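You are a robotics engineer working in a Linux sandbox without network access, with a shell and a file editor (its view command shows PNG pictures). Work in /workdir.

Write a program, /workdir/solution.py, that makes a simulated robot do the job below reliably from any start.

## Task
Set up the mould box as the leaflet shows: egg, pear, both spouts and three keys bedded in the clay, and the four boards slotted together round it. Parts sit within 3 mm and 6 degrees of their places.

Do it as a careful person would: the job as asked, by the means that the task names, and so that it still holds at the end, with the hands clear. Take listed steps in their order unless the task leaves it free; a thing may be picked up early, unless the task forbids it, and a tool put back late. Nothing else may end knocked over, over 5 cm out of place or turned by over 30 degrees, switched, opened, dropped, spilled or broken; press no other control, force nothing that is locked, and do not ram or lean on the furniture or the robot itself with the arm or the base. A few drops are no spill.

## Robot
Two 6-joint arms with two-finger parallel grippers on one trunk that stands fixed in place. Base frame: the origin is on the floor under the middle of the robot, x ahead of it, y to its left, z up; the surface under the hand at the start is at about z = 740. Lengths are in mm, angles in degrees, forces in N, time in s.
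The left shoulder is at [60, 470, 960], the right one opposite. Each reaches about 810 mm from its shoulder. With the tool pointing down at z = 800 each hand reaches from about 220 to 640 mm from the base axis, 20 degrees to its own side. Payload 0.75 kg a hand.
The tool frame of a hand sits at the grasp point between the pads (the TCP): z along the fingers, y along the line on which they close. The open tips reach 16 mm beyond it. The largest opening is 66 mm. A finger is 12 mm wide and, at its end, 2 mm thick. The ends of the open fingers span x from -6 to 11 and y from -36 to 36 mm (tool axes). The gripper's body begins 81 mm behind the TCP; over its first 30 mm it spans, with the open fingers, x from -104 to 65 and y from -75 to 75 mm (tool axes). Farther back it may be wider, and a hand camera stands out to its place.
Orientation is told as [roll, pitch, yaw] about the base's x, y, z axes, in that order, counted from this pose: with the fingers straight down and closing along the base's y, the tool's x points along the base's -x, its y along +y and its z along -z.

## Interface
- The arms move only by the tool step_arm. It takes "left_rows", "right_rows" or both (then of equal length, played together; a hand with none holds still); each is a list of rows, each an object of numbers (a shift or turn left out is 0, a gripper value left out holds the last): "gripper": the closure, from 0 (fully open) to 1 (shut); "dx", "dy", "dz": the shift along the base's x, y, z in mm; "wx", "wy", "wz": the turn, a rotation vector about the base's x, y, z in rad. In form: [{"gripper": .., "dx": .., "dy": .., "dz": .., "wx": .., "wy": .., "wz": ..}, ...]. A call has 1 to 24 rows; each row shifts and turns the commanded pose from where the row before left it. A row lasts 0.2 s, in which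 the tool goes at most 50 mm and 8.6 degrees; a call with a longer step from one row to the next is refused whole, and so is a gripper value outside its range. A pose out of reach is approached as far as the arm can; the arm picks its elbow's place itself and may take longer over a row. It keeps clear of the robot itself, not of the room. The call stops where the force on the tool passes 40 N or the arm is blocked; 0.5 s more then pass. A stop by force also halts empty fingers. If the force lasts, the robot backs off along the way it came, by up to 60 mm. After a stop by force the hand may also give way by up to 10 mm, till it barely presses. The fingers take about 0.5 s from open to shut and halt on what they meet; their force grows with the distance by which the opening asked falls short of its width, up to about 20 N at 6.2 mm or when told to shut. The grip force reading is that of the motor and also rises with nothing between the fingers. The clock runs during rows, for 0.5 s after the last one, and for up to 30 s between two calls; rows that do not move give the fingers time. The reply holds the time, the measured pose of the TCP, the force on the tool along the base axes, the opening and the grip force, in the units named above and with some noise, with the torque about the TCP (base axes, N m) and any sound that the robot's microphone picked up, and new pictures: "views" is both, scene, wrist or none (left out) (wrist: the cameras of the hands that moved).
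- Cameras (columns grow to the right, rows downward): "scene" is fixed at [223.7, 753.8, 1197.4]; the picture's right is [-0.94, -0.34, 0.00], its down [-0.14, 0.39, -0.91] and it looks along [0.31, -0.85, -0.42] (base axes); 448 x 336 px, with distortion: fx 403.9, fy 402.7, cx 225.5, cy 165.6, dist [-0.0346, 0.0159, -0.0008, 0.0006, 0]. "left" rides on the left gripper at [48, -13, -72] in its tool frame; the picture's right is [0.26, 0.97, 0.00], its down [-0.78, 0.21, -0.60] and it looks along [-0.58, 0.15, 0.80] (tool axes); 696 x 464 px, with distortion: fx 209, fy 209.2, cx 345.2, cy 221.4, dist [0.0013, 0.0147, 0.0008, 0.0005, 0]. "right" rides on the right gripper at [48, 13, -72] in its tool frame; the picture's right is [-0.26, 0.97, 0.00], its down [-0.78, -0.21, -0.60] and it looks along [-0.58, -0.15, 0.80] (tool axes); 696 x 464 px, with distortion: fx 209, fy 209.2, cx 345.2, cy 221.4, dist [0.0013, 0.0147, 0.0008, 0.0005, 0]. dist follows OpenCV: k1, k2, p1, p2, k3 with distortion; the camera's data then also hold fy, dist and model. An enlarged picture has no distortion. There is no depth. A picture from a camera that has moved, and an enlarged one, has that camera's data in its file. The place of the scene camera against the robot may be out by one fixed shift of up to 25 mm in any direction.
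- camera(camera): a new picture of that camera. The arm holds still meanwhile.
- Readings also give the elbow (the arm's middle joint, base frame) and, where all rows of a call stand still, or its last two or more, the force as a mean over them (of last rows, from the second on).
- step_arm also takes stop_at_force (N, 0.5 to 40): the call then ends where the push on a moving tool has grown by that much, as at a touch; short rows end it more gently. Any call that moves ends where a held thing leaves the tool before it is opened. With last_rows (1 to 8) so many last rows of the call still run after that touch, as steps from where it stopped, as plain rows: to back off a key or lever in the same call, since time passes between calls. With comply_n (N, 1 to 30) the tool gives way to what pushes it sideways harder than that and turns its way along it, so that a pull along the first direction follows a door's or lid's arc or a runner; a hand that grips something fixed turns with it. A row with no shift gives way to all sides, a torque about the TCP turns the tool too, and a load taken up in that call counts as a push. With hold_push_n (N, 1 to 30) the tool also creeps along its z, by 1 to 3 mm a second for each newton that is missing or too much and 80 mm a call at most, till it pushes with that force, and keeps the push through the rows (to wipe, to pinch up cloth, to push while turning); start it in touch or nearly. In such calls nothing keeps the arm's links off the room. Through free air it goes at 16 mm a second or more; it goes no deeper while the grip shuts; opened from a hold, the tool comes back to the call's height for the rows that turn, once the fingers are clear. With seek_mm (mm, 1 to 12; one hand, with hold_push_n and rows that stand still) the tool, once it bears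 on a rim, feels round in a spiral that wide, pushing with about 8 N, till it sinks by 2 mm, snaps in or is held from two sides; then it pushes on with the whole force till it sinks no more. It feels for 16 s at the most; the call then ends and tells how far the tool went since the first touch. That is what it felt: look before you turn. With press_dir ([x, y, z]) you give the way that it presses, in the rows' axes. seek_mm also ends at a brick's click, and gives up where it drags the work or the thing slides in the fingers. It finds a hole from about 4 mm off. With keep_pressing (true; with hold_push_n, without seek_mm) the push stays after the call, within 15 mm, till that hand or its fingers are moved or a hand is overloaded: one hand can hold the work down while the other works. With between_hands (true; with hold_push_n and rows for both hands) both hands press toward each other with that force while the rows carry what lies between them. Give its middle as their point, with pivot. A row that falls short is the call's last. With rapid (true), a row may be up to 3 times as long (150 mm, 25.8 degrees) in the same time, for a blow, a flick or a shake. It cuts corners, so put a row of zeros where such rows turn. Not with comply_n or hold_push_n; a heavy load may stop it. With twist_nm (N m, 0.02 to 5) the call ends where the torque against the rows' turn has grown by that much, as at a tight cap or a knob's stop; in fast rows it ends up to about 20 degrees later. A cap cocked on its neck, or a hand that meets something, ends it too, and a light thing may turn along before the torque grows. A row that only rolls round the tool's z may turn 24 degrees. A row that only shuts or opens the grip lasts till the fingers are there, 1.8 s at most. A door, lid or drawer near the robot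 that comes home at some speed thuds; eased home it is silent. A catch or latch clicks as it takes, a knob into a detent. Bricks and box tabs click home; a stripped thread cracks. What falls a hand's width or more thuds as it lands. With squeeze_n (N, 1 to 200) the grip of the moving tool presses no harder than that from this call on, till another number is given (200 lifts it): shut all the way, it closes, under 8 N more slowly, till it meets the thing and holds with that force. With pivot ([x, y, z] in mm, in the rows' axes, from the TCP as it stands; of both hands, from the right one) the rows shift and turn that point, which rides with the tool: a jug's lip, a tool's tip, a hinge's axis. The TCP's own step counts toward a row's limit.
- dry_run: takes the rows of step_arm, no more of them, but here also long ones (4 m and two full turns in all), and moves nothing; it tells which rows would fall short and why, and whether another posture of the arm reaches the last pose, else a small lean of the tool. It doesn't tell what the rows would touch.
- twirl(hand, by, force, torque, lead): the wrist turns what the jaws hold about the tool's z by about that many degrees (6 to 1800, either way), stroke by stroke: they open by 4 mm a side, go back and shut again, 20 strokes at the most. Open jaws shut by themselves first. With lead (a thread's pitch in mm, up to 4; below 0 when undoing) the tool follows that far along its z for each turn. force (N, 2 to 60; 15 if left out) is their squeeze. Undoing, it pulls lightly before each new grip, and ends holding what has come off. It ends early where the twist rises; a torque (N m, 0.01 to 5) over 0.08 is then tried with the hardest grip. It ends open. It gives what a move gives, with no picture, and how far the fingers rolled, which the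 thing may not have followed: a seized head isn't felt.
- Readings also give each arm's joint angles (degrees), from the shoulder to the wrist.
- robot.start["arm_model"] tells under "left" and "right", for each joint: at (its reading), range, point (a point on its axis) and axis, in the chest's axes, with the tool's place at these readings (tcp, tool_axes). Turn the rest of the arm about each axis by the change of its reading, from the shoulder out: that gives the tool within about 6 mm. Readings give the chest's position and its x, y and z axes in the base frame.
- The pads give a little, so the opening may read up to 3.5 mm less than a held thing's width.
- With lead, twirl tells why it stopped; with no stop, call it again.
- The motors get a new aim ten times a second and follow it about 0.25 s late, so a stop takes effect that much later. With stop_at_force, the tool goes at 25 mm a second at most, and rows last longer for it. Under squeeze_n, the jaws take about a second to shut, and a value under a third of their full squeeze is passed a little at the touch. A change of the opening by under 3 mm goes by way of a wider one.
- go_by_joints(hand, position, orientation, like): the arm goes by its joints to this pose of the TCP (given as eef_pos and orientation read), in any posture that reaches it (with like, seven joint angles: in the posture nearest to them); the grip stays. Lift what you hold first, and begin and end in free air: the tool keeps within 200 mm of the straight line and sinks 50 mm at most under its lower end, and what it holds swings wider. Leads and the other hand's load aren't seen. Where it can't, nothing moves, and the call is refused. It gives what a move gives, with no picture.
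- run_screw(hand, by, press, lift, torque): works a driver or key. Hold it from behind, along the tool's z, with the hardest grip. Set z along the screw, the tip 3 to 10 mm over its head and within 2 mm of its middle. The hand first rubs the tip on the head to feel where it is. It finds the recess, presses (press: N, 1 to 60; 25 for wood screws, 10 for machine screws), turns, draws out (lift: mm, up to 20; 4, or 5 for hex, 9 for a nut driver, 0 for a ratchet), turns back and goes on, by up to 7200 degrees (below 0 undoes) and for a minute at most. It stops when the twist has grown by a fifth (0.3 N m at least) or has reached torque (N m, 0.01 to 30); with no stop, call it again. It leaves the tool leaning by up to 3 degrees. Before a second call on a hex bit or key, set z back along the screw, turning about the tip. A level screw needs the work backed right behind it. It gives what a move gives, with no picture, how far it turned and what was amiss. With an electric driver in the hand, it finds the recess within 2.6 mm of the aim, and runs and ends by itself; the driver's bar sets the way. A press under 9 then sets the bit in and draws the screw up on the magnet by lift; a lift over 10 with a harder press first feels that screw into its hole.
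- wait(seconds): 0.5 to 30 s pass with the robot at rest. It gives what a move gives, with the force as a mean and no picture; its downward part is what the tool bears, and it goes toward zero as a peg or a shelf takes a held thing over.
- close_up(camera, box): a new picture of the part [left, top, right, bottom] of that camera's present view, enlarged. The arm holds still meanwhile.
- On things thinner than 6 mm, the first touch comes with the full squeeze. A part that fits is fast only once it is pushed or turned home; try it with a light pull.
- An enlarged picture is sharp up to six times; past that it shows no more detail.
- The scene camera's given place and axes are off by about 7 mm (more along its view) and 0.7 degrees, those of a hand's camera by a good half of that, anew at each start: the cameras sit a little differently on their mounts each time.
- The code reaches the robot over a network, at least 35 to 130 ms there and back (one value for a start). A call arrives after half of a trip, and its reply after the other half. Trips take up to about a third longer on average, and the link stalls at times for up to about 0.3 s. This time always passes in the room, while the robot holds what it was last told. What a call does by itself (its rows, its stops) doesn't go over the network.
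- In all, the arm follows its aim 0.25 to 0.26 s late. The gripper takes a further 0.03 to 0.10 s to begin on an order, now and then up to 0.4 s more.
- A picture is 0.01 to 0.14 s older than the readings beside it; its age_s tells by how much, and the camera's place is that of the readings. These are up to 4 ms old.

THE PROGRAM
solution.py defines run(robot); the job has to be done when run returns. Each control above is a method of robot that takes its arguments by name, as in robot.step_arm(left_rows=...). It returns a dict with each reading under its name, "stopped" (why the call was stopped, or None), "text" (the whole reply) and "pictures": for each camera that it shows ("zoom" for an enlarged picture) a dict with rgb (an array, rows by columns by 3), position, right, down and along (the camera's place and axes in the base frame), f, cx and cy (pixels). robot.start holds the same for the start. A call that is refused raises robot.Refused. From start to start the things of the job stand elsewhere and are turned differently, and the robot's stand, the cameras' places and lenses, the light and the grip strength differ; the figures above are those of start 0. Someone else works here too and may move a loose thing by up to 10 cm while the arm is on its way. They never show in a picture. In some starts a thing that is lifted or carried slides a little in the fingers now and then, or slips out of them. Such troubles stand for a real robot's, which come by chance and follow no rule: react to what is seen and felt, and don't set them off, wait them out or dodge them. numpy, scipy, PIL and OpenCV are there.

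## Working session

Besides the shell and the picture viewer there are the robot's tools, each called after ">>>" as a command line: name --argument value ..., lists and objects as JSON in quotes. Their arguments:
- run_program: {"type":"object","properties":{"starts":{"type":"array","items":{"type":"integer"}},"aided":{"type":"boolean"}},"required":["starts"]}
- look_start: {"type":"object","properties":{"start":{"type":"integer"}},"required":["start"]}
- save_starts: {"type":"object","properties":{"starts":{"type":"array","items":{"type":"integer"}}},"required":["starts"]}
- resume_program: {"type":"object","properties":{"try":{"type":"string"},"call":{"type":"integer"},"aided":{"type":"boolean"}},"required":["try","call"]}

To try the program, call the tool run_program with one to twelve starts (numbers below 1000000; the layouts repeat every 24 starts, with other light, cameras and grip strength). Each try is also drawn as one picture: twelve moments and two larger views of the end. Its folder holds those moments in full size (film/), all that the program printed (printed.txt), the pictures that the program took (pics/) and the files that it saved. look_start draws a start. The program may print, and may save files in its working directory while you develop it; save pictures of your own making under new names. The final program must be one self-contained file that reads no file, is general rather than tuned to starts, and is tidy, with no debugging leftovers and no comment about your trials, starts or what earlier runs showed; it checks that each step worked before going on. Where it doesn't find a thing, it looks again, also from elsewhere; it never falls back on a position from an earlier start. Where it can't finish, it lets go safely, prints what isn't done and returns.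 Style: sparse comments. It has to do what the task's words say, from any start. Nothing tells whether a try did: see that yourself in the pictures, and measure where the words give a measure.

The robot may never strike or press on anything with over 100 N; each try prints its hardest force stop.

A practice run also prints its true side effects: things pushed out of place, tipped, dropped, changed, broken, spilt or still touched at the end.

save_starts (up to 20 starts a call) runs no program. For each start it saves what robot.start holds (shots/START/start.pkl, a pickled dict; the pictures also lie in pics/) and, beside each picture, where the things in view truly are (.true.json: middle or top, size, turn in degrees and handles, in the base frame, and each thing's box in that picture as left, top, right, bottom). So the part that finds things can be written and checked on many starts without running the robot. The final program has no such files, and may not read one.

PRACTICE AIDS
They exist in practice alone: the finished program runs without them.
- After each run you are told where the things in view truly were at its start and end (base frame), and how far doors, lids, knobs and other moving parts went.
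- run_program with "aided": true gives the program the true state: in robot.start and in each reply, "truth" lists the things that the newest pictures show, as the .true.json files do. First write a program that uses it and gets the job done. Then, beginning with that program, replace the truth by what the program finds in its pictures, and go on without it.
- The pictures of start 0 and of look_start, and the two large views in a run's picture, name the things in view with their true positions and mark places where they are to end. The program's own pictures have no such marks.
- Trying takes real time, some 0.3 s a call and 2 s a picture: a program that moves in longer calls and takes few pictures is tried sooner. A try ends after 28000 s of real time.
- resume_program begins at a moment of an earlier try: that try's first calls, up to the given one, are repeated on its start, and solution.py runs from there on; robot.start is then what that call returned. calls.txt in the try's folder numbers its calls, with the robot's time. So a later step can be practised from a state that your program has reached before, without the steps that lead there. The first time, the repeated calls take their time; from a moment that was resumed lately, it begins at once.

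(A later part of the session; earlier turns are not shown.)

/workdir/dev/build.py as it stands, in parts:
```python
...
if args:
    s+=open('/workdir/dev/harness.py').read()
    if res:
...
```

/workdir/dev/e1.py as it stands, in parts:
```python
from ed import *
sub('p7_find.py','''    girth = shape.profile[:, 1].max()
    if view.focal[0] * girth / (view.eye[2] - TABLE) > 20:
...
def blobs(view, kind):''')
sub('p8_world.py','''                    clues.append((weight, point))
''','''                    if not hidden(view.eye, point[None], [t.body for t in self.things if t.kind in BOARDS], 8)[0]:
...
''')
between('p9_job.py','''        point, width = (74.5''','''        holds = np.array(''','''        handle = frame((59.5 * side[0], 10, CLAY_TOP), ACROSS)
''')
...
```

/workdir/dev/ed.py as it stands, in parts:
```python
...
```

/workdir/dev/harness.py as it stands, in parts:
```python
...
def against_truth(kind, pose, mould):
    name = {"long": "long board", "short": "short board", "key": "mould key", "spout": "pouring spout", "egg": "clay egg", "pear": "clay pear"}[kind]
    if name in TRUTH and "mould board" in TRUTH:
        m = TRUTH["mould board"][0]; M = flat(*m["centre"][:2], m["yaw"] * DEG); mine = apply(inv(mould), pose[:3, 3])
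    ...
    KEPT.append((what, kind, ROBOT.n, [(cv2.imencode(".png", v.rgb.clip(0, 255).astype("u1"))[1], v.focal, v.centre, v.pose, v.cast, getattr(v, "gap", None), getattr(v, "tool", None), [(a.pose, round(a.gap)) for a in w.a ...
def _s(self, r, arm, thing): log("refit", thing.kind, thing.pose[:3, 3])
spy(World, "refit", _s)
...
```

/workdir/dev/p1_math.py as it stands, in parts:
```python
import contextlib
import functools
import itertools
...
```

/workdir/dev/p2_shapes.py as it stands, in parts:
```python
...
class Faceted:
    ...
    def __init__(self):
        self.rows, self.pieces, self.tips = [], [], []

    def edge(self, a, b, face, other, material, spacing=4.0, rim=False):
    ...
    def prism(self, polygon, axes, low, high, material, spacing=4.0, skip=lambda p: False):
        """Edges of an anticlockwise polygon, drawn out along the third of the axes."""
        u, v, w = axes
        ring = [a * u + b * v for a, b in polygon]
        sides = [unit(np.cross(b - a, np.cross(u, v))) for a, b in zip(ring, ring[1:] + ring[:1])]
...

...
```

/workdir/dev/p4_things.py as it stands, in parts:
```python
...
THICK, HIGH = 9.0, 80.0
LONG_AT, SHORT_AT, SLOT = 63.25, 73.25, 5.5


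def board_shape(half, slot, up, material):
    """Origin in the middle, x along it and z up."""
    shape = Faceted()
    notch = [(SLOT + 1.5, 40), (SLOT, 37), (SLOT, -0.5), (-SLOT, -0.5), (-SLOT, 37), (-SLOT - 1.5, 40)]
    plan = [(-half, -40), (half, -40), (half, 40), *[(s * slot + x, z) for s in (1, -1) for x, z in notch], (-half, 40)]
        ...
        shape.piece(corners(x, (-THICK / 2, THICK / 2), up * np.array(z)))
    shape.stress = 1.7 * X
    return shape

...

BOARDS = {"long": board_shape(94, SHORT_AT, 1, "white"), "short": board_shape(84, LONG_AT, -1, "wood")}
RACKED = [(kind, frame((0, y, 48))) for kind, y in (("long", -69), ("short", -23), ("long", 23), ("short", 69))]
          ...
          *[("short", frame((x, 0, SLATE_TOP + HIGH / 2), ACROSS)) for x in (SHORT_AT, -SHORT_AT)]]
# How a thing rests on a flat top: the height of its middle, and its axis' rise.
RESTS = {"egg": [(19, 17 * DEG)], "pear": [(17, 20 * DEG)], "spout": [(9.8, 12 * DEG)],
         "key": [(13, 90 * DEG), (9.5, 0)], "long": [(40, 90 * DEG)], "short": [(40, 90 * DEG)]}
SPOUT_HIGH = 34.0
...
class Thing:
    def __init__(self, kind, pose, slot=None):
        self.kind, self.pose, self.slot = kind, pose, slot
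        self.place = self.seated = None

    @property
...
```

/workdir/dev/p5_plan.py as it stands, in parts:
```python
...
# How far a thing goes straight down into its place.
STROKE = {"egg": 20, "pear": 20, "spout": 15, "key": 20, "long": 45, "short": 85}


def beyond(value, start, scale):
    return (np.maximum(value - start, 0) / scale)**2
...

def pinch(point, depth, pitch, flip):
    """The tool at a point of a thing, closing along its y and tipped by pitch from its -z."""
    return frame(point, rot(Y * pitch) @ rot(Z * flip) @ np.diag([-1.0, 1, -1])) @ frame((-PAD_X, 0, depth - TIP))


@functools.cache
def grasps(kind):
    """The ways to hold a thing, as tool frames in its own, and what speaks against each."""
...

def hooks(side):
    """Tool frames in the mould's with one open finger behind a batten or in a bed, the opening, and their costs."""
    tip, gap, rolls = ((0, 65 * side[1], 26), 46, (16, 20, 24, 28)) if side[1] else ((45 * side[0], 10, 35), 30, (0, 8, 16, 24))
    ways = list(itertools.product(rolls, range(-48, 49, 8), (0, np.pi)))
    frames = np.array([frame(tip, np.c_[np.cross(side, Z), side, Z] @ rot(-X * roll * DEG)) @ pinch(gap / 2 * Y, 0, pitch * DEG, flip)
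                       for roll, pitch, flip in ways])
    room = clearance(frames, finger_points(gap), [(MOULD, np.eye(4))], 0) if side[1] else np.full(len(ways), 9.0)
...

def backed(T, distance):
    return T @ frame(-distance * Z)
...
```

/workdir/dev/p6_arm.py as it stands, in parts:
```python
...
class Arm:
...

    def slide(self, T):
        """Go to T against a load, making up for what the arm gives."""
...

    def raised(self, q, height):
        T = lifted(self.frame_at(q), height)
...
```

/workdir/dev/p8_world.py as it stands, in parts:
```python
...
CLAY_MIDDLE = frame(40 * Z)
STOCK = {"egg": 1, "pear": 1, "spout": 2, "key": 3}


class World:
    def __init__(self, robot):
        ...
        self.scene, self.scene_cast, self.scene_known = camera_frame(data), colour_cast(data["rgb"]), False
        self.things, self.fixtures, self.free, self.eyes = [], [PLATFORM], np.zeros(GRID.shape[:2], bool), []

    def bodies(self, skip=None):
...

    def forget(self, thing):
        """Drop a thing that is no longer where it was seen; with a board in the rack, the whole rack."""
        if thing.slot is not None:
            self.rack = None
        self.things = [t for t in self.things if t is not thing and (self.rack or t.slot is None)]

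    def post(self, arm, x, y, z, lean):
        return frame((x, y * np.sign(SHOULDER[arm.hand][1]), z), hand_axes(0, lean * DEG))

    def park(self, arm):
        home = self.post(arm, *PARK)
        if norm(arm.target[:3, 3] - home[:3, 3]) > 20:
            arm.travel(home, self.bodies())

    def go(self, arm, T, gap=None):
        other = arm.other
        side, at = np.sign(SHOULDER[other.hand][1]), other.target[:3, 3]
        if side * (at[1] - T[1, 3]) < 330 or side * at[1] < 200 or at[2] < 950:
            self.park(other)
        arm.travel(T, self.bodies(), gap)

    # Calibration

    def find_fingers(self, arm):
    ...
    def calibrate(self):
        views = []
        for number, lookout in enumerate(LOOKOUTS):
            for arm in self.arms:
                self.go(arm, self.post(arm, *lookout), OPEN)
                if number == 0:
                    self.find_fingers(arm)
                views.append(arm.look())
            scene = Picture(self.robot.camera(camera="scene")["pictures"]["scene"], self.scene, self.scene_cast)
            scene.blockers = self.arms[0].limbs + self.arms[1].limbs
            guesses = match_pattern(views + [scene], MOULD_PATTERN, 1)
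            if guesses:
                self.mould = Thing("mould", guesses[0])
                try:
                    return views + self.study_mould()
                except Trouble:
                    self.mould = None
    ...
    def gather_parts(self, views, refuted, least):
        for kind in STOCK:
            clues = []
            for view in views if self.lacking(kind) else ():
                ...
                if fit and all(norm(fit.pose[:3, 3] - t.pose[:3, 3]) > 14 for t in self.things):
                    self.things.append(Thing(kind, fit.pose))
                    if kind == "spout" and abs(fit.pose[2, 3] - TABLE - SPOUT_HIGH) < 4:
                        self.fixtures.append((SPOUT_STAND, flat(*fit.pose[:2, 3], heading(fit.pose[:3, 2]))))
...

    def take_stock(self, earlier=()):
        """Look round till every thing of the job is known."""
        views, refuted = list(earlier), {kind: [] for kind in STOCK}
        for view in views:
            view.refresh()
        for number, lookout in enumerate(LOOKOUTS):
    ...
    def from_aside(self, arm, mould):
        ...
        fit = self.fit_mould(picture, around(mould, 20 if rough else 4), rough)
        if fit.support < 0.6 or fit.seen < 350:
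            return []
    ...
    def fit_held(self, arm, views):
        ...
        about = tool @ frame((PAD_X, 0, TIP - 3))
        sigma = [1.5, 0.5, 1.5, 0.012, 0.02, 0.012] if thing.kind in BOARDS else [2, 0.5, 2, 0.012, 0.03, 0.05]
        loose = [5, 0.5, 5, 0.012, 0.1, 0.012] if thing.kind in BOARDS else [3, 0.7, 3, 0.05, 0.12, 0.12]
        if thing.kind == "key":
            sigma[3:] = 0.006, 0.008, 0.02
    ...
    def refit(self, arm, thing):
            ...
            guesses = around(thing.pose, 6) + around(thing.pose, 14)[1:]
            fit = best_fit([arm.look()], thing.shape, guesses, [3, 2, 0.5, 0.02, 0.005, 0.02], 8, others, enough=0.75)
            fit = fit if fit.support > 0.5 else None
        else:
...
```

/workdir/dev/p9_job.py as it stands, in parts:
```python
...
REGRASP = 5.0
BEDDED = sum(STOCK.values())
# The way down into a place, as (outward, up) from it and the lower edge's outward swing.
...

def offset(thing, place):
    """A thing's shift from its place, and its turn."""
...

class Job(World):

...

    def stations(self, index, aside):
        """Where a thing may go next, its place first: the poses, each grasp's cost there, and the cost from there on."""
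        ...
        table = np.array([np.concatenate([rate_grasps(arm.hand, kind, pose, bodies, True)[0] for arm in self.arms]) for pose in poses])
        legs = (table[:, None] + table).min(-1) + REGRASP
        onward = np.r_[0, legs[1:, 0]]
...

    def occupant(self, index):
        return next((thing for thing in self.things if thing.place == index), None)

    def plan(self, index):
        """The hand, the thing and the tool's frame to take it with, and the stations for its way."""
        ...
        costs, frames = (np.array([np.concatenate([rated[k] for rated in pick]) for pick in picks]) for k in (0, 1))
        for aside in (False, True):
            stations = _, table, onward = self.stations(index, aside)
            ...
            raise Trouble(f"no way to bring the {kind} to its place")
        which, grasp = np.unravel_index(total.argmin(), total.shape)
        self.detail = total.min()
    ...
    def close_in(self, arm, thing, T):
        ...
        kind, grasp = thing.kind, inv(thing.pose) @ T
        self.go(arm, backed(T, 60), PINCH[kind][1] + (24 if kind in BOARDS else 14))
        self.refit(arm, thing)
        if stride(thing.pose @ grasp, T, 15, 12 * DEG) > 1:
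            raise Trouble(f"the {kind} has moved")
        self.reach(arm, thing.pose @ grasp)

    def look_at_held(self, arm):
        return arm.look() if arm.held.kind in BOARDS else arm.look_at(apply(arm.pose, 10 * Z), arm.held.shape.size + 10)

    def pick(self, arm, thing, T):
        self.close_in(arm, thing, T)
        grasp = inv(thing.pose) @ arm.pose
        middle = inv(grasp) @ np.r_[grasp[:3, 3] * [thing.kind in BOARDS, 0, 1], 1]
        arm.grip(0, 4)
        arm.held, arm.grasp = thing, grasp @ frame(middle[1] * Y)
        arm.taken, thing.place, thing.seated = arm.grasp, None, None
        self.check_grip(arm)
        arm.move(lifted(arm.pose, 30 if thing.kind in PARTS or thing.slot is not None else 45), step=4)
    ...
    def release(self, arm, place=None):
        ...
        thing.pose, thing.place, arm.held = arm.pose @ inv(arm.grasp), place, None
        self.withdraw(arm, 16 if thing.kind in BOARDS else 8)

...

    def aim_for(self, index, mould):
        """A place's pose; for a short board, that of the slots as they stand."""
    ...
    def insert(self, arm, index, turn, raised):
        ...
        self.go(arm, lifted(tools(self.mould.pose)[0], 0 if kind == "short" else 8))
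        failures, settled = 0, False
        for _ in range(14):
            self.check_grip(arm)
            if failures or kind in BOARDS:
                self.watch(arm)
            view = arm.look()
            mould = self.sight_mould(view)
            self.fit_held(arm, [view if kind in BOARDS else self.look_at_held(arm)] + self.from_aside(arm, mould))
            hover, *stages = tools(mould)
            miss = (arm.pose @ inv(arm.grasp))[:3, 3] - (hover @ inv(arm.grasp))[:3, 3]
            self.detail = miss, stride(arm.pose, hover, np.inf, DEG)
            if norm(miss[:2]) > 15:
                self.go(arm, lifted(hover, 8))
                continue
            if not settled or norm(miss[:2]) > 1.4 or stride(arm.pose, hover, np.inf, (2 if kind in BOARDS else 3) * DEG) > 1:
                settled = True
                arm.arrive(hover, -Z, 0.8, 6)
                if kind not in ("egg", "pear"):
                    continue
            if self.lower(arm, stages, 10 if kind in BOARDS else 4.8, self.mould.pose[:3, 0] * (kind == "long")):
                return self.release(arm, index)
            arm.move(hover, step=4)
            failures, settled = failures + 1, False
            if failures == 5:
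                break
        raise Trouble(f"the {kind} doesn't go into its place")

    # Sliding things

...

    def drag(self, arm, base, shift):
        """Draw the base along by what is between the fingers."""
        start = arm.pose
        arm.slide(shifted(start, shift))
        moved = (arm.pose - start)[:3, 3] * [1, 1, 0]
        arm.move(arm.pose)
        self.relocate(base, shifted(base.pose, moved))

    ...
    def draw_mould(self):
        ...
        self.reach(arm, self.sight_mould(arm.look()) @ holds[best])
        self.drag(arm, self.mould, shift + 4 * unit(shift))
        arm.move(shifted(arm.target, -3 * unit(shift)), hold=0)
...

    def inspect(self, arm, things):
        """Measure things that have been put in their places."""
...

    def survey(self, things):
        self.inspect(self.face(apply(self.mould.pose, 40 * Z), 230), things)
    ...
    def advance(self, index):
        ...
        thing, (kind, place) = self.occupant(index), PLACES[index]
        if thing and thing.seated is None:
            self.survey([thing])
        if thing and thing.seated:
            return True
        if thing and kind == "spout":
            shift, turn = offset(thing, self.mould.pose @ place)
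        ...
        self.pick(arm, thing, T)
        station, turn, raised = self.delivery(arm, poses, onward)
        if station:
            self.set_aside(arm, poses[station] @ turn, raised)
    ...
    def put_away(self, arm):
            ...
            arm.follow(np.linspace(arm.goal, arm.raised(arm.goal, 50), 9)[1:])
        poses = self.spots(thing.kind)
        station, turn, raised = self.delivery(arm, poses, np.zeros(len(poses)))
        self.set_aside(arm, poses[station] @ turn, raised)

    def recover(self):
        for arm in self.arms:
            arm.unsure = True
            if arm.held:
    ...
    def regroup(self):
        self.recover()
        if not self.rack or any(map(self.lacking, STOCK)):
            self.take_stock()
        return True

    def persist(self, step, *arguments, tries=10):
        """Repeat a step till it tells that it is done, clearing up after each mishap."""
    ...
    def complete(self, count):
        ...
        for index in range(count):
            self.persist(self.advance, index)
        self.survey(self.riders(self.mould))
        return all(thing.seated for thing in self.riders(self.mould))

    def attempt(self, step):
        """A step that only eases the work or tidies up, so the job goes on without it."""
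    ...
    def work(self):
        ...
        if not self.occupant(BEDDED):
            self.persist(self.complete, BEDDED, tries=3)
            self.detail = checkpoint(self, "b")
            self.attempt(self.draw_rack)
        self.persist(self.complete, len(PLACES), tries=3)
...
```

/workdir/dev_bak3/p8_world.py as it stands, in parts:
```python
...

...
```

```bash
cd /workdir/dev; cat > /tmp/e.py <<'EOF'
from ed import *
# ---- shapes and things
f='p2_shapes.py'
sub(f,'''        self.rows, self.pieces, self.tips = [], [], []
''','''        self.rows, self.pieces, self.tips, self.material = [], [], [], None
''')
sub(f,'''        u, v, w = axes
''','''        (u, v, w), self.material = axes, MATERIALS.index(material)
''')
f='p4_things.py'
sub(f,'''        self.place = self.seated = None
''','''        self.place, self.seated, self.proven, self.doubted = None, None, False, False
''')
sub(f,'''LONG_AT, SHORT_AT, SLOT = 63.25, 73.25, 5.5
''','''LONG_AT, SHORT_AT, SLOT, TAB = 63.25, 73.25, 5.5, 15.25
''')
sub(f,'''def board_shape(half, slot, up, material):
    """Origin in the middle, x along it and z up."""
    shape = Faceted()
''','''def board_shape(slot, up, material):
    """Origin in the middle, x along it and z up. Beyond each slot is a tab."""
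    shape, half = Faceted(), slot + SLOT + TAB
''')
sub(f,'''    shape.stress = 1.7 * X
''','''    shape.stress, shape.half, shape.up = 1.7 * X, half, up
''')
sub(f,'board_shape(94, SHORT_AT, 1, "white"), "short": board_shape(84, LONG_AT, -1, "wood")','board_shape(SHORT_AT, 1, "white"), "short": board_shape(LONG_AT, -1, "wood")')

# ---- planning
f='p5_plan.py'
between(f,'@functools.cache\ndef grasps(','def hooks(','''def board_grasps(board):
    """By the upper edge; a fallen board also by its lower edge or an end, or by a tab if it lies flat."""
    leans = np.arange(-56, 57, 7)
    edges = ([((x, 0, 20), pitch, beyond(abs(x), 0, 22)) for x in range(-48, 49, 12) for pitch in leans]
             + [((x, 0, -20), 180 + pitch, 12) for x in (-30, 0, 30) for pitch in leans[::2]]
             + [((board.half - 20, 0, -18 * board.up), 90 + pitch, 12) for pitch in leans[::2]])
    tab = frame((board.half - TAB / 2, 0, 22 * board.up), ACROSS)
    return ([(pinch(point, 0, pitch * DEG), cost) for point, pitch, cost in edges]
            + [(tab @ pinch(0 * Z, 2, side * pitch * DEG), 12) for side in (-1, 1) for pitch in (30, 40, 46, 50, 54, 58, 62, 90, 120)])


@functools.cache
def grasps(kind):
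    """The ways to hold a thing, as tool frames in its own, and what speaks against each."""
    if kind in BOARDS:
        ways = board_grasps(BOARDS[kind])
    else:
        z, _, depth = PINCH[kind]
        ways = [(pinch(z * Z, depth, pitch * DEG), 0) for pitch in (range(0, 151, 5) if kind == "key" else range(20, 161, 7))]
    frames = np.array([T @ flip for T, _ in ways for flip in (np.eye(4), FLIP)])
    costs = np.repeat([cost for _, cost in ways], 2)
    free = clearance(frames, HOUSING_POINTS, [(SHAPES[kind], np.eye(4))], -999) > 0
    return frames[free], costs[free]


def by_tab(kind, grasp):
    return (kind in BOARDS) & (abs(grasp[..., 0, 1]) > 0.7)


''')
sub(f,'''def pinch(point, depth, pitch, flip):''','''def pinch(point, depth, pitch):''')
sub(f,'''rot(Y * pitch) @ rot(Z * flip) @ np.diag([-1.0, 1, -1]))''','''rot(Y * pitch) @ hand_axes(0))''')
sub(f,'''STROKE = {''','''STROKE = {''')
sub(f,'''"long": 45, "short": 85}
''','''"long": 45, "short": 85}
# The hand turned half round, with the pads where they were.
FLIP = frame(2 * PAD_X * X, rot(Z * np.pi))
''')
sub(f,'''    ways = list(itertools.product(rolls, range(-48, 49, 8), (0, np.pi)))
    frames = np.array([frame(tip, np.c_[np.cross(side, Z), side, Z] @ rot(-X * roll * DEG)) @ pinch(gap / 2 * Y, 0, pitch * DEG, flip)
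''','''    ways = list(itertools.product(rolls, range(-48, 49, 8), (np.eye(4), FLIP)))
    frames = np.array([frame(tip, np.c_[np.cross(side, Z), side, Z] @ rot(-X * roll * DEG)) @ pinch(gap / 2 * Y, 0, pitch * DEG) @ flip
''')
sub(f,'((0, 65 * side[1], 26), 46, (16, 20, 24, 28)) if side[1] else ((45 * side[0], 10, 35), 30, (0, 8, 16, 24))','((0, 65.3 * side[1], 22), 46, (14, 17, 20)) if side[1] else ((43 * side[0], 10, 32), 32, (0, 7, 14))')

# ---- arm
f='p6_arm.py'
between(f,'    def slide(self','    def raised(','''    def slide(self, T, dip=0):
        """Go to T against a load, making up for what the arm gives; a pull lifts the hand by about `dip`."""
        start, self.unsure = self.target, True
        self.trim = self.trim + self.joints(lifted(start, -dip)) - self.goal
        count = int(stride(start, T, 12, 1)) + 1
        for i in [*range(1, count + 1), count]:
            self.move(blend(start, T, i / count), step=3)
            if norm(self.pose[:3, 3] - self.target[:3, 3]) > 36:
                raise Trouble("something is in the way")
            self.learn()

''')

# ---- finding
f='p7_find.py'
sub(f,'''@functools.cache
def attitudes():''','''def evidence(view, shape, bodies):
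    """How much each third pixel speaks for a thing of this shape's colour that isn't one of the known bodies."""
    like = likeness(view.tones[::3, ::3], MATERIALS[shape.material])
    pixels = np.stack(np.meshgrid(*[np.arange(0, size, 3) for size in view.size]), -1)
    ends = view.on_level(pixels, TABLE).reshape(-1, 3)

    def behind(bodies):
        return hidden(view.eye, ends, bodies, 2).reshape(like.shape)

    if MATERIALS[shape.material] == "white":
        brightness = view.tones[::3, ::3, 2]
        like = like * np.clip((brightness / np.median(brightness) - 0.9) / 0.2, 0, 1)
    found = np.where(behind(bodies), np.maximum(2 * like - 1, -0.3), 2 * like - 1)
    found[behind(view.blockers + [body for body in bodies if body[0].material == shape.material])] = 0
    return np.float32(found * (abs(ends[:, 0] - 470) < 320).reshape(like.shape)), pixels


def swarm(views, kind, bodies, count):
    """Likely poses of a thing that lies anyhow: guesses are shaken till they cover its colour in all views."""
    shape, rng = SHAPES[kind], np.random.default_rng(len(views))
    tips = np.array(shape.tips)
    inner = rng.uniform(tips.min(0), tips.max(0), (400, 3))
    inner, maps = inner[shape.distance(inner) < 0][:70], [evidence(view, shape, bodies) for view in views]

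    def merit(R, p):
        total = 0
        for view, (found, _) in zip(views, maps):
            pixels = np.float32(view.project(inner @ R.transpose(0, 2, 1) + p[:, None]).clip(-99, 9999) / 3)
            area = abs((unit(p - view.eye) * R[:, :, 1]).sum(1)) + 0.15 if kind in BOARDS else 1
            total = total + area * cv2.remap(found, pixels, None, cv2.INTER_LINEAR, borderValue=-0.1).mean(1)
        return total

    def settled(R, p):
        low = -(R[:, 2] @ tips.T).min(1)
        return R, np.c_[p[:, :2], np.clip(p[:, 2], TABLE + low, TABLE + low + 100)]

    seeds = np.concatenate([view.on_level(pixels[found > 0.3], TABLE + 110 * rng.random((found > 0.3).sum())**2)
                            for view, (found, pixels) in zip(views, maps)])
    if not len(seeds):
        return []
    R = Rotation.random(6000, random_state=rng).as_matrix()
    R, p = settled(R, rng.choice(seeds, len(R)) - np.einsum("nij,nj->ni", R, rng.choice(inner, len(R))) * 0.7)
    keep = np.argsort(-merit(R, p))[:120]
    for shake in np.geomspace(0.4, 0.02, 28):
        noise = shake * rng.normal(size=(2, len(keep), 9, 3)) * (np.arange(9) > 0)[:, None]
        R, p = settled(Rotation.from_rotvec(noise[0].reshape(-1, 3)).as_matrix() @ np.repeat(R[keep], 9, 0),
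                       np.repeat(p[keep], 9, 0) + 0.5 * shape.size * noise[1].reshape(-1, 3))
        scores = merit(R, p)
        keep = scores.reshape(-1, 9).argmax(1) + 9 * np.arange(len(keep))
    poses = []
    for i in sorted(keep[scores[keep] > 0.08 * len(views)], key=lambda i: -scores[i]):
        pose = frame(p[i], R[i])
        if len(poses) < count and all(stride(nearest_turn(kind, pose, other), other, 0.3 * shape.size, 25 * DEG) > 1 for other in poses):
            poses.append(pose)
    return poses


def fit_fallen(views, kind, bodies):
    """The best fit of a thing that lies anyhow, if there is a good one."""
    shape, blockers = SHAPES[kind], [(body, lifted(pose, -1.5)) for body, pose in bodies]
    guesses = [pose @ frame(R=rot(X * turn)) for pose in swarm(views, kind, bodies, 8) for turn in (0, np.pi)]
    sigma = [8, 8, 8, 0.12, 0.08, 0.08] if kind in BOARDS else [4, 4, 4, 0.35, 0.35, 1e-3]
    fits = [Fit(views, shape, guess, sigma, 16 if kind in BOARDS else 8, blockers) for guess in guesses]
    fits = [fit for fit in fits if fit.seen > 2.5 * len(views) * shape.size
            and all(norm(fit.pose[:3, 3] - pose[:3, 3]) > 12 for body, pose in bodies if body is shape)]
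    return max(fits, key=lambda fit: fit.support, default=None)


@functools.cache
def attitudes():''')

# ---- world
f='p8_world.py'
sub(f,'''STOCK = {"egg": 1, "pear": 1, "spout": 2, "key": 3}
''','''STOCK = collections.Counter(kind for kind, _ in PLACES)
''')
sub('p1_math.py','import contextlib\n','import collections\nimport contextlib\n')
sub(f,'''        self.things, self.fixtures, self.free, self.eyes = [], [PLATFORM], np.zeros(GRID.shape[:2], bool), []
''','''        self.things, self.fixtures, self.free = [], [PLATFORM], np.zeros(GRID.shape[:2], bool)
        self.lost, self.missed, self.eyes, self.tried = [], [], [], []
''')
between(f,'    def forget(','    def post(','''    def forget(self, thing):
        """Give up a thing that is no longer where it was seen; with a board in the rack, at first the whole rack."""
        if thing.slot is None or thing.slot in self.missed:
            self.lost.append(thing)
            self.filled = [slot for slot in self.filled if slot != thing.slot]
        else:
            self.rack = None
            self.missed.append(thing.slot)
        self.things = [t for t in self.things if t is not thing and (self.rack or t.slot is None)]

    def occupant(self, index):
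        return next((thing for thing in self.things if thing.place == index), None)

    def admit(self, kind, pose):
        """Take note of a thing that has been found, which may be in a place of its kind."""
        thing = Thing(kind, pose)
        for index, (wanted, place) in enumerate(PLACES):
            shift, turn = offset(thing, self.mould.pose @ place)
            if wanted == kind and not self.occupant(index) and norm(shift) < 13 and turn < 20 * DEG:
                thing.place = index
        self.things.append(thing)

''')
sub(f,'''        for kind in STOCK:
            clues = []''','''        for kind in PARTS:
            clues = []''')
sub(f,'''                    self.things.append(Thing(kind, fit.pose))
''','''                    self.admit(kind, fit.pose)
''')
sub(f,'''    def take_stock(self, earlier=()):
        """Look round till every thing of the job is known."""
''','''    def hunt(self, kind, point):
        """Look from several sides for a thing that has fallen or been moved near this point."""
        views, point = [], np.r_[point[:2], TABLE + 30]
        for _ in range(3):
            views.append(self.face(point, 300).look_at(point, 170))
            fit = fit_fallen(views, kind, self.bodies()) if len(views) > 1 else None
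            self.detail = hunted(self, kind, views, fit)
            if fit and fit.support > (0.8 if len(views) == 2 else 0.55):
                return self.admit(kind, fit.pose)

    def complete_stock(self):
        return self.rack and not any(map(self.lacking, STOCK))

    def take_stock(self, earlier=()):
        """Look round till every thing of the job is known."""
        while self.lost:
            thing = self.lost.pop()
            self.hunt(thing.kind, thing.pose[:3, 3])
''')
between(f,'''        for number, lookout in enumerate(LOOKOUTS):
            if not (earlier''','''        for view in views:
            self.free''','''        for number, lookout in enumerate(LOOKOUTS):
            if self.complete_stock():
                break
            if not (earlier and number == 0):
                for arm in self.arms:
                    self.go(arm, self.post(arm, *lookout), OPEN)
                    views.append(arm.look())
                self.gather_boards(views)
                self.gather_parts(views, refuted, 0.9 if number < 3 else 0.4 if number < 6 else 0.1)
                for kind in STOCK if self.rack and number in (3, 6) else ():
                    for pose in swarm(views[-6:], kind, self.bodies(), 2) if self.lacking(kind) else ():
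                        if self.lacking(kind):
                            self.hunt(kind, pose[:3, 3])
''')
sub(f,'''            fit = best_fit([arm.look()], thing.shape, guesses, [3, 2, 0.5, 0.02, 0.005, 0.02], 8, others, enough=0.75)
''','''            sigma = [3, 2, 0.5, 0.02, 0.005, 0.02] if thing.pose[2, 2] > 0.999 else [3, 2, 3, 0.03, 0.03, 0.03]
            fit = best_fit([arm.look()], thing.shape, guesses, sigma, 8, others, enough=0.75)
''')
sub(f,'''        sigma = [1.5, 0.5, 1.5, 0.012, 0.02, 0.012] if thing.kind in BOARDS else [2, 0.5, 2, 0.012, 0.03, 0.05]
        loose = [5, 0.5, 5, 0.012, 0.1, 0.012] if thing.kind in BOARDS else [3, 0.7, 3, 0.05, 0.12, 0.12]
''','''        sigma, loose = [2, 0.5, 2, 0.012, 0.03, 0.05], [3, 0.7, 3, 0.05, 0.12, 0.12]
        if thing.kind in BOARDS and not by_tab(thing.kind, arm.grasp):
            sigma, loose = [1.5, 0.5, 1.5, 0.012, 0.02, 0.012], [5, 0.5, 5, 0.012, 0.1, 0.012]
''')
sub(f,'''        if fit.support < 0.6 or fit.seen < 350:''','''        if fit.support < 0.54 or fit.seen < 350:''')

# ---- job
f='p9_job.py'
src=open(f).read(); i=src.index('def offset('); j=src.index('class Job(')
offset=src[i:j]; sub(f,offset,''); sub('p5_plan.py','def backed(',offset+'def backed(')
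sub(f,'BEDDED = sum(STOCK.values())','BEDDED = sum(STOCK[kind] for kind in PARTS)')
between(f,'    def occupant(','    def plan(','')
sub(f,'''        legs = (table[:, None]''','''        table[0] += 99 * np.tile(by_tab(kind, grasps(kind)[0]), 2)
        legs = (table[:, None]''')
between(f,'''        for aside in (False, True):''','''        which, grasp = np''','''        for T in self.tried:
            alike = (frames[..., :3, :3] * T[:3, :3]).sum((-1, -2)) - 3
            costs += 4 * np.exp(4 * alike) * (norm(frames[..., :3, 3] - T[:3, 3]) < 30)
        for aside in (False, True):
            stations = _, table, onward = self.stations(index, aside)
            total = costs + np.minimum((table + onward[:, None]).min(0), 90)
            if total.min() < REGRASP + 4:
                break
        if not np.isfinite(table[0].min()):
            raise Trouble(f"no hand can reach the {kind}'s place")
        if not np.isfinite(total.min()):
            for thing in things:
                self.forget(thing)
            raise Trouble(f"no hand can take the {kind}")
''')
sub(f,'''        self.go(arm, backed(T, 60), PINCH[kind][1] + (24 if kind in BOARDS else 14))
''','''        self.go(arm, backed(T, 60), TAB + 5 if by_tab(kind, grasp) else PINCH[kind][1] + (24 if kind in BOARDS else 14))
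''')
sub(f,'''        self.reach(arm, thing.pose @ grasp)
''','''        self.reach(arm, thing.pose @ grasp)
        return thing.pose @ grasp
''')
between(f,'    def pick(self','        self.check_grip(arm)','''    def pick(self, arm, thing, T):
        self.tried.append(T)
        T = self.close_in(arm, thing, T)
        grasp = inv(thing.pose) @ arm.pose @ frame((inv(arm.pose) @ T)[1, 3] * Y)
        arm.grip(0, 4)
        arm.held, arm.grasp, arm.taken = thing, grasp, grasp
        thing.place, thing.seated, thing.proven, thing.doubted = None, None, False, False
''')
sub(f,'''        self.withdraw(arm, 16 if thing.kind in BOARDS else 8)''','''        self.withdraw(arm, 4.5 if by_tab(thing.kind, arm.grasp) else 16 if thing.kind in BOARDS else 8)''')
sub(f,'''    def aim_for(''','''    def lay_down(self, arm):
        """Put a thing on free table as it comes, as low as the hand can."""
        thing, spots = arm.held, [pose[:3, 3] for pose in self.spots(arm.held.kind)]
        hand, load = np.r_[HOUSING_POINTS, finger_points(round(arm.gap) + 8)], apply(inv(arm.grasp), thing.shape.tips)
        frames = np.array([frame(at - R @ inv(arm.grasp)[:3, 3], R) for at in spots[::3] for R in attitudes()]).reshape(-1, 4, 4)
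        frames = lifted(frames, -clearance(frames, np.r_[hand, with_margin(load, 0)], []))
        cost = ((frames @ inv(arm.grasp))[:, 2, 3] / 2 + strain(arm.hand, frames) + strain(arm.hand, lifted(frames, 40))
                + 99 * (clearance(frames, np.r_[hand, with_margin(load, 0)], self.bodies(), 0) < 10))
        if not np.isfinite(cost).any():
            raise Trouble(f"there is no room to put the {thing.kind} down")
        T = frames[cost.argmin()]
        self.go(arm, lifted(T, 30))
        self.lower(arm, [T])
        self.release(arm)
        self.forget(thing)

    def aim_for(''')
between(f,'''        failures, settled = 0, False''','    # Sliding things','''        failures, settled = 0, False
        for _ in range(20):
            self.check_grip(arm)
            if failures or kind in BOARDS:
                self.watch(arm)
            view = arm.look()
            mould = self.sight_mould(view)
            self.fit_held(arm, [view if kind in BOARDS else self.look_at_held(arm)] + self.from_aside(arm, mould))
            hover, *stages = tools(shifted(mould, 1.3 * (failures > 1) * rot(2.4 * failures * Z)[0]))
            miss = (arm.pose @ inv(arm.grasp))[:3, 3] - (hover @ inv(arm.grasp))[:3, 3]
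            self.detail = miss, stride(arm.pose, hover, np.inf, DEG)
            if norm(miss[:2]) > 15:
                self.go(arm, lifted(hover, 8))
                continue
            if settled < 1 or settled < 4 and (norm(miss[:2]) > 1.4 or stride(arm.pose, hover, np.inf, (2 if kind in BOARDS else 3) * DEG) > 1):
                settled += 1
                arm.arrive(hover, -Z, 0.8, 6)
                if kind not in ("egg", "pear"):
                    continue
            if self.lower(arm, stages, 10 if kind in BOARDS else 7.8 if kind == "key" else 5.5, mould[:3, 0] * (kind == "long")):
                return self.release(arm, index)
            arm.move(hover, step=4)
            failures, settled = failures + 1, 0
            if failures == 7:
                break
        raise Trouble(f"the {kind} doesn't go into its place")

''')
sub(f,'failures, settled = 0, False','failures, settled = 0, 0')
sub(f,'''    def drag(self, arm, base, shift):''','''    def drag(self, arm, base, shift, dip=0):''')
sub(f,'''        arm.slide(shifted(start, shift))''','''        arm.slide(shifted(start, shift), dip)''')
sub(f,'self.drag(arm, self.mould, shift + 4 * unit(shift))','self.drag(arm, self.mould, shift + 4 * unit(shift), 12)')
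sub(f,'''        arm.move(arm.pose)
        self.relocate(base''','''        arm.trim = np.zeros(6)
        arm.move(arm.pose)
        self.relocate(base''')
between(f,'    def inspect(','    def survey(','''    def measure(self, arm, thing, wide, aside, mould):
        """The fit of a thing in its place, with the mould at this pose; the true place is preferred."""
        (kind, place), move = PLACES[thing.place], mould @ inv(self.mould.pose)
        guess = nearest_turn(kind, mould @ place, thing.pose)
        others = [(shape, lifted(move @ pose, -(shape is MOULD and kind in PARTS))) for shape, pose in self.bodies(thing)]
        if kind in BOARDS:
            views, sigma, rivals = [wide] + aside, [2, 1, 1.5, 0.02, 0.012, 0.01], [lifted(guess, 8)]
        else:
            views, sigma = [arm.look_at(guess[:3, 3], thing.shape.size + 18)] + aside, [2, 2, 1.5, 0.03, 0.03, 1e-3]
            rivals = [guess @ frame(out * Z) for out in ((5, 10) if kind == "spout" else (5,))]
        fit = best_fit(views, thing.shape, [guess], sigma, 6, others)
        if fit.support < 0.88:
            rival = best_fit(views, thing.shape, rivals + [move @ thing.pose], sigma, 6, others)
            fit = rival if rival.support > fit.support + 0.05 else fit
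        self.detail = views
        return fit

    def inspect(self, arm, things):
        """Judge things that have been put in their places; in doubt they are left for another look."""
        wide = arm.look()
        mould = self.sight_mould(wide)
        aside = self.from_aside(arm, mould)
        for thing in things:
            (kind, place), fit = PLACES[thing.place], self.measure(arm, thing, wide, aside, mould)
            shift, turn = offset(Thing(kind, inv(mould) @ fit.pose), place)
            plan = shift[:2] * {"long": (1, 0.5), "short": (0.6, 0.8)}.get(kind, 1)
            error = max(norm(plan) / 2.6, abs(shift[2] - 0.6) / 2.5, turn / (6 * DEG))
            limit = 1.5 if thing.proven else 1.15 if thing.doubted else 1
            if fit.support > 0.5 and error < limit or thing.proven and fit.seen < 2 * thing.shape.size:
                thing.seated, thing.proven, thing.doubted = True, True, False
                along = np.clip(shift @ place[:3, 0], -2.5, 2.5) * (kind in BOARDS)
                thing.pose = self.mould.pose @ place @ frame(along * X)
            elif not thing.doubted and (fit.support < 0.85 or error < 2):
                thing.seated, thing.doubted = None, True
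            elif fit.support > 0.6:
                thing.seated, thing.proven, thing.doubted = False, False, False
                thing.pose = self.mould.pose @ inv(mould) @ fit.pose
            else:
                self.forget(thing)
            self.detail = self.detail_hook(thing, fit, self.detail, shift, turn)
        if self.lost:
            raise Trouble(f"the {self.lost[0].kind} is not in its place")

''')
sub(f,'''        if thing and thing.seated is None:
            self.survey([thing])
        if thing and thing.seated:
            return True
''','''        while thing and thing.seated is None:
            self.survey([thing])
        if thing and thing.seated:
            self.tried = []
            return True
''')
sub(f,'''        station, turn, raised = self.delivery(arm, poses, onward)
        if station:''','''        onward[0] = 99 * by_tab(kind, arm.grasp)
        station, turn, raised = self.delivery(arm, poses, onward)
        if station:''')
sub(f,'''        poses = self.spots(thing.kind)
        station, turn, raised = self.delivery(arm, poses, np.zeros(len(poses)))
        self.set_aside(arm, poses[station] @ turn, raised)
''','''        poses = self.spots(thing.kind)
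        try:
            station, turn, raised = self.delivery(arm, poses, np.zeros(len(poses)))
        except Trouble:
            return self.lay_down(arm)
        self.set_aside(arm, poses[station] @ turn, raised)
''')
sub(f,'''        if not self.rack or any(map(self.lacking, STOCK)):
            self.take_stock()
        return True''','''        self.take_stock()
        return True''')
sub(f,'tries=10):','tries=14):')
sub(f,'''        return all(thing.seated for thing in self.riders(self.mould))''','''        return all(self.occupant(index) and self.occupant(index).seated for index in range(count))''')
sub(f,'''            self.persist(self.advance, index)
        self.survey(self.riders(self.mould))
''','''            self.persist(self.advance, index)
        self.survey(self.riders(self.mould))
        while doubted := [thing for thing in self.riders(self.mould) if thing.seated is None]:
            self.survey(doubted)
''')
sub(f,'BEDDED, tries=3','BEDDED, tries=4'); sub(f,'len(PLACES), tries=3','len(PLACES), tries=4')

f='harness.py'
sub(f,'def _s(self, r, arm, thing): log("refit"','''HUNTS = []
def hunted(w, kind, views, fit):
    if len(views) < 2: return
    for i, v in enumerate(views): overlay("hunt%d" % i, v, [fit])
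    log("hunt", kind, len(views), *([fit.support, fit.seen, fit.pose[:3, 3], "y", np.round(fit.pose[:3, 1], 2).tolist(), "z", np.round(fit.pose[:3, 2], 2).tolist()] if fit else []), "truth", [(t["centre"], t["tilt"]) for t in TRUTH.get(NAMES[kind], [])])
    HUNTS.append((kind, ROBOT.n, [(cv2.imencode(".png", v.rgb.clip(0, 255).astype("u1"))[1], v.focal, v.centre, v.pose, v.cast, v.gap, v.tool) for v in views], w.mould.pose, w.rack and w.rack.pose, [(t.kind, t.pose, t.place) for t in w.things], TRUTH.get(NAMES[kind]), TRUTH.get("mould board")))
    pickle.dump(HUNTS, open("hunts.pkl", "wb"))
NAMES = {"long": "long board", "short": "short board", "key": "mould key", "spout": "pouring spout", "egg": "clay egg", "pear": "clay pear"}
def _s(self, r, arm, thing): log("refit"''')
sub(f,'''    name = {"long": "long board", "short": "short board", "key": "mould key", "spout": "pouring spout", "egg": "clay egg", "pear": "clay pear"}[kind]
''','''    name = NAMES[kind]
''')
EOF
PYTHONPATH=. python3 /tmp/e.py; sed -i 's/for _p in (.p8_world.,.p9_job.):/def hunted(*a): pass\n&/' off.py
cat > t_flat.py <<'EOF'
from off import *
j=state('025_start47','b'); j.tried=[]; j.lost=[]; j.missed=[]
for kind,index in (('long',7),('short',9)):
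  print(kind,len(grasps(kind)[0]))
  for yaw in (0,45,90,135,180,225,270,315):
    j.things=[t for t in j.things if t.kind not in BOARDS]
    t=Thing(kind,flat(540,230,yaw*DEG,TABLE+4.5)@frame(R=rot(X*np.pi/2))); j.things.append(t); j.rack=None
    t0=time.time()
    try:
        arm,th,T,(poses,table,onward)=j.plan(index); c=j.detail
        arm.held=t; arm.grasp=inv(t.pose)@T; onward[0]=99
        s,turn,r=j.delivery(arm,poses,onward)
        print(yaw,arm.hand,'%.1f'%c,tool(T),'|',s,tool(poses[s]@turn@arm.grasp),'%.1fs'%(time.time()-t0))
    except Trouble as e: print(yaw,e)
    for a in j.arms: a.held=None
EOF
python3 t_flat.py
```

```text
long 350
0 left 27.4 at [453.62 201.15 757.02] lean 40 to 90 camx -90 | 18 at [329.46 242.03 808.85] lean 50 to -120 camx -120 1.7s
45 the long can't be put down as it is held
90 the long can't be put down as it is held
135 left 26.5 at [499.93 312.09 756.52] lean 44 to -135 camx 45 | 18 at [317.19 252.78 809.71] lean 46 to 60 camx 60 1.2s
180 left 26.4 at [453.62 259.71 756.52] lean 44 to -90 camx 90 | 18 at [317.19 220.78 809.71] lean 46 to 60 camx 60 1.2s
225 left 27.9 at [580.67 311.48 757.02] lean 40 to -45 camx 135 | 18 at [305.46 246.03 808.85] lean 50 to -120 camx -120 1.2s
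270 left 26.9 at [511.15 143.62 757.02] lean 40 to -0 camx 180 | 18 at [479.07 187.66 808.85] lean 50 to -120 camx -120 1.5s
315 left 26.3 at [457.91 270.07 756.52] lean 44 to 45 camx -135 | 18 at [329.2  273.59 809.71] lean 46 to -120 camx -120 1.4s
short 362
0 left 35.8 at [463.62 243.08 755.64] lean 50 to 90 camx -90 | 16 at [413.14 296.38 766.92] lean 40 to 180 camx 180 1.4s
45 the short can't be put down as it is held
90 the short can't be put down as it is held
135 left 34.8 at [476.75 274.76 755.64] lean 50 to -135 camx 45 | 13 at [458.38 215.14 766.92] lean 40 to -90 camx -90 1.4s
180 left 34.7 at [463.62 216.92 755.64] lean 50 to -90 camx 90 | 13 at [414.38 231.14 766.92] lean 40 to -90 camx -90 1.5s
225 left 37.5 at [603.25 274.76 755.64] lean 50 to -45 camx 135 | 16 at [413.14 296.38 766.92] lean 40 to 180 camx 180 1.4s
270 left 35.6 at [553.08 153.62 755.64] lean 50 to -0 camx 180 | 13 at [462.38 223.14 766.92] lean 40 to -90 camx -90 1.4s
315 left 34.7 at [495.24 293.25 755.64] lean 50 to 45 camx -135 | 16 at [413.14 296.38 766.92] lean 40 to 180 camx 180 1.4s
```

```bash
cd /workdir/dev; cat > /tmp/e.py <<'EOF'
from ed import *
f='p9_job.py'
between(f,'''        poses = []
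        for wanted''','    def stations(','''        if kind in BOARDS:
            rests = ([(flat(0, 0, yaw * DEG, HIGH / 2), 22) for yaw in range(0, 180, 30)]
                     + [(frame(THICK / 2 * Z, rot(Z * yaw * DEG) @ LYING), 56) for yaw in range(0, 360, 90)])
        else:
            rests = [(resting(height * Z, toward * DEG, rise), PARTS[kind].size + 22)
                     for height, rise in RESTS[kind] for toward in range(0, 1 if rise > 1 else 360, 30)]
        poses = []
        for rest, needed in rests:
            steps = np.outer(np.linspace(-90, 90, 7) * (kind in BOARDS), rest[:2, 0] / CELL).round().astype(int)
            cramped = np.min([np.roll(room, step, (0, 1)) for step in steps], 0) < needed
            for wanted in ((330, 0), (400, -220), (400, 220)):
                cost = norm(GRID - wanted) + 1e4 * cramped
                if cost.min() < 200:
                    poses.append(shifted(rest, np.r_[GRID[np.unravel_index(cost.argmin(), cost.shape)], TABLE]))
        return poses

''')
sub('p4_things.py','''RESTS = {"egg": [(19, 17 * DEG)], "pear": [(17, 20 * DEG)], "spout": [(9.8, 12 * DEG)],
         "key": [(13, 90 * DEG), (9.5, 0)], "long": [(40, 90 * DEG)], "short": [(40, 90 * DEG)]}''',
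'''RESTS = {"egg": [(19, 17 * DEG)], "pear": [(17, 20 * DEG)], "spout": [(9.8, 12 * DEG)], "key": [(13, 90 * DEG), (9.5, 0)]}''')
sub('p4_things.py','# How a thing rests','# How a small part rests')
EOF
PYTHONPATH=. python3 /tmp/e.py; python3 t_flat.py | cut -c1-150 | sed -n '2,4p;11,13p'
cat > x_inject.py <<'EOF'

INJECT = {"left": 0, "seen": set()}
def arm_inject(kinds):
    _pick, _follow = Job.pick, Arm.follow
    def pick(self, arm, thing, T):
        _pick(self, arm, thing, T)
        key = next(i for i in range(11) if PLACES[i][0] == thing.kind and not self.occupant(i))
        if thing.kind in kinds and key not in INJECT["seen"]:
            INJECT["seen"].add(key); INJECT["arm"] = arm
    def follow(self, path, **k):
        if INJECT.get("arm") is self and self.held and len(path) > 5:
            INJECT["arm"] = None
            rng = np.random.default_rng(int(abs(self.q).sum() * 1e6))
            part = path[:max(2, int(len(path) * min(rng.uniform(0.15, 1.15), 1)))]
            _follow(self, part, hold=0)
            log("INJECT drop", self.held.kind, "at", self.held.pose[:3, 3], "from mould", len(part), len(path))
            self.grip(self.gap + 14); self.send([{"dx": 0.0}] * 3); self.grip(0)
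            COUNT[0] -= 1
            raise Trouble("injected")
        return _follow(self, path, **k)
    Job.pick, Arm.follow = pick, follow
EOF
cat > x_dropb.py <<'EOF'

def run(robot):
    job = begin(robot); arm_inject(BOARDS); COUNT[1] = 9
    try:
        if not job.mould: job.take_stock(job.calibrate()); checkpoint(job, "a")
        job.attempt(job.draw_mould); log("mould now", six(job.mould.pose))
        for index in range(7, 11): job.persist(job.advance, index)
        print("DONE")
    except (Enough, Trouble) as e: print("enough:", e)
    finally: print(ROBOT.n, ROBOT.t); finish()
EOF
cd ..; python3 dev/build.py x_inject x_dropb
```

```text
0 left 27.4 at [453.62 201.15 757.02] lean 40 to 90 camx -90 | 18 at [329.46 242.03 808.85] lean 50 to -120 camx -120 1.6s
45 left 44.3 at [496.46 151.39 758.5 ] lean 0 to -135 camx 135 | 19 at [408.38 288.8  758.5 ] lean 0 to -0 camx -90 1.4s
90 left 45.1 at [564.8  316.38 758.5 ] lean 0 to -90 camx -180 | 21 at [381.2  169.62 758.5 ] lean 0 to 90 camx 0 1.6s
0 left 35.8 at [463.62 243.08 755.64] lean 50 to 90 camx -90 | 12 at [413.14 296.38 766.92] lean 40 to 180 camx 180 1.3s
45 left 52.9 at [472.42 189.57 758.5 ] lean 0 to -135 camx 135 | 24 at [370.8  187.63 758.5 ] lean 0 to -90 camx 180 1.3s
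90 left 53.0 at [515.2  153.62 758.5 ] lean 0 to -90 camx 0 | 19 at [402.38 175.2  758.5 ] lean 0 to 0 camx 90 1.3s
2340 lines
```

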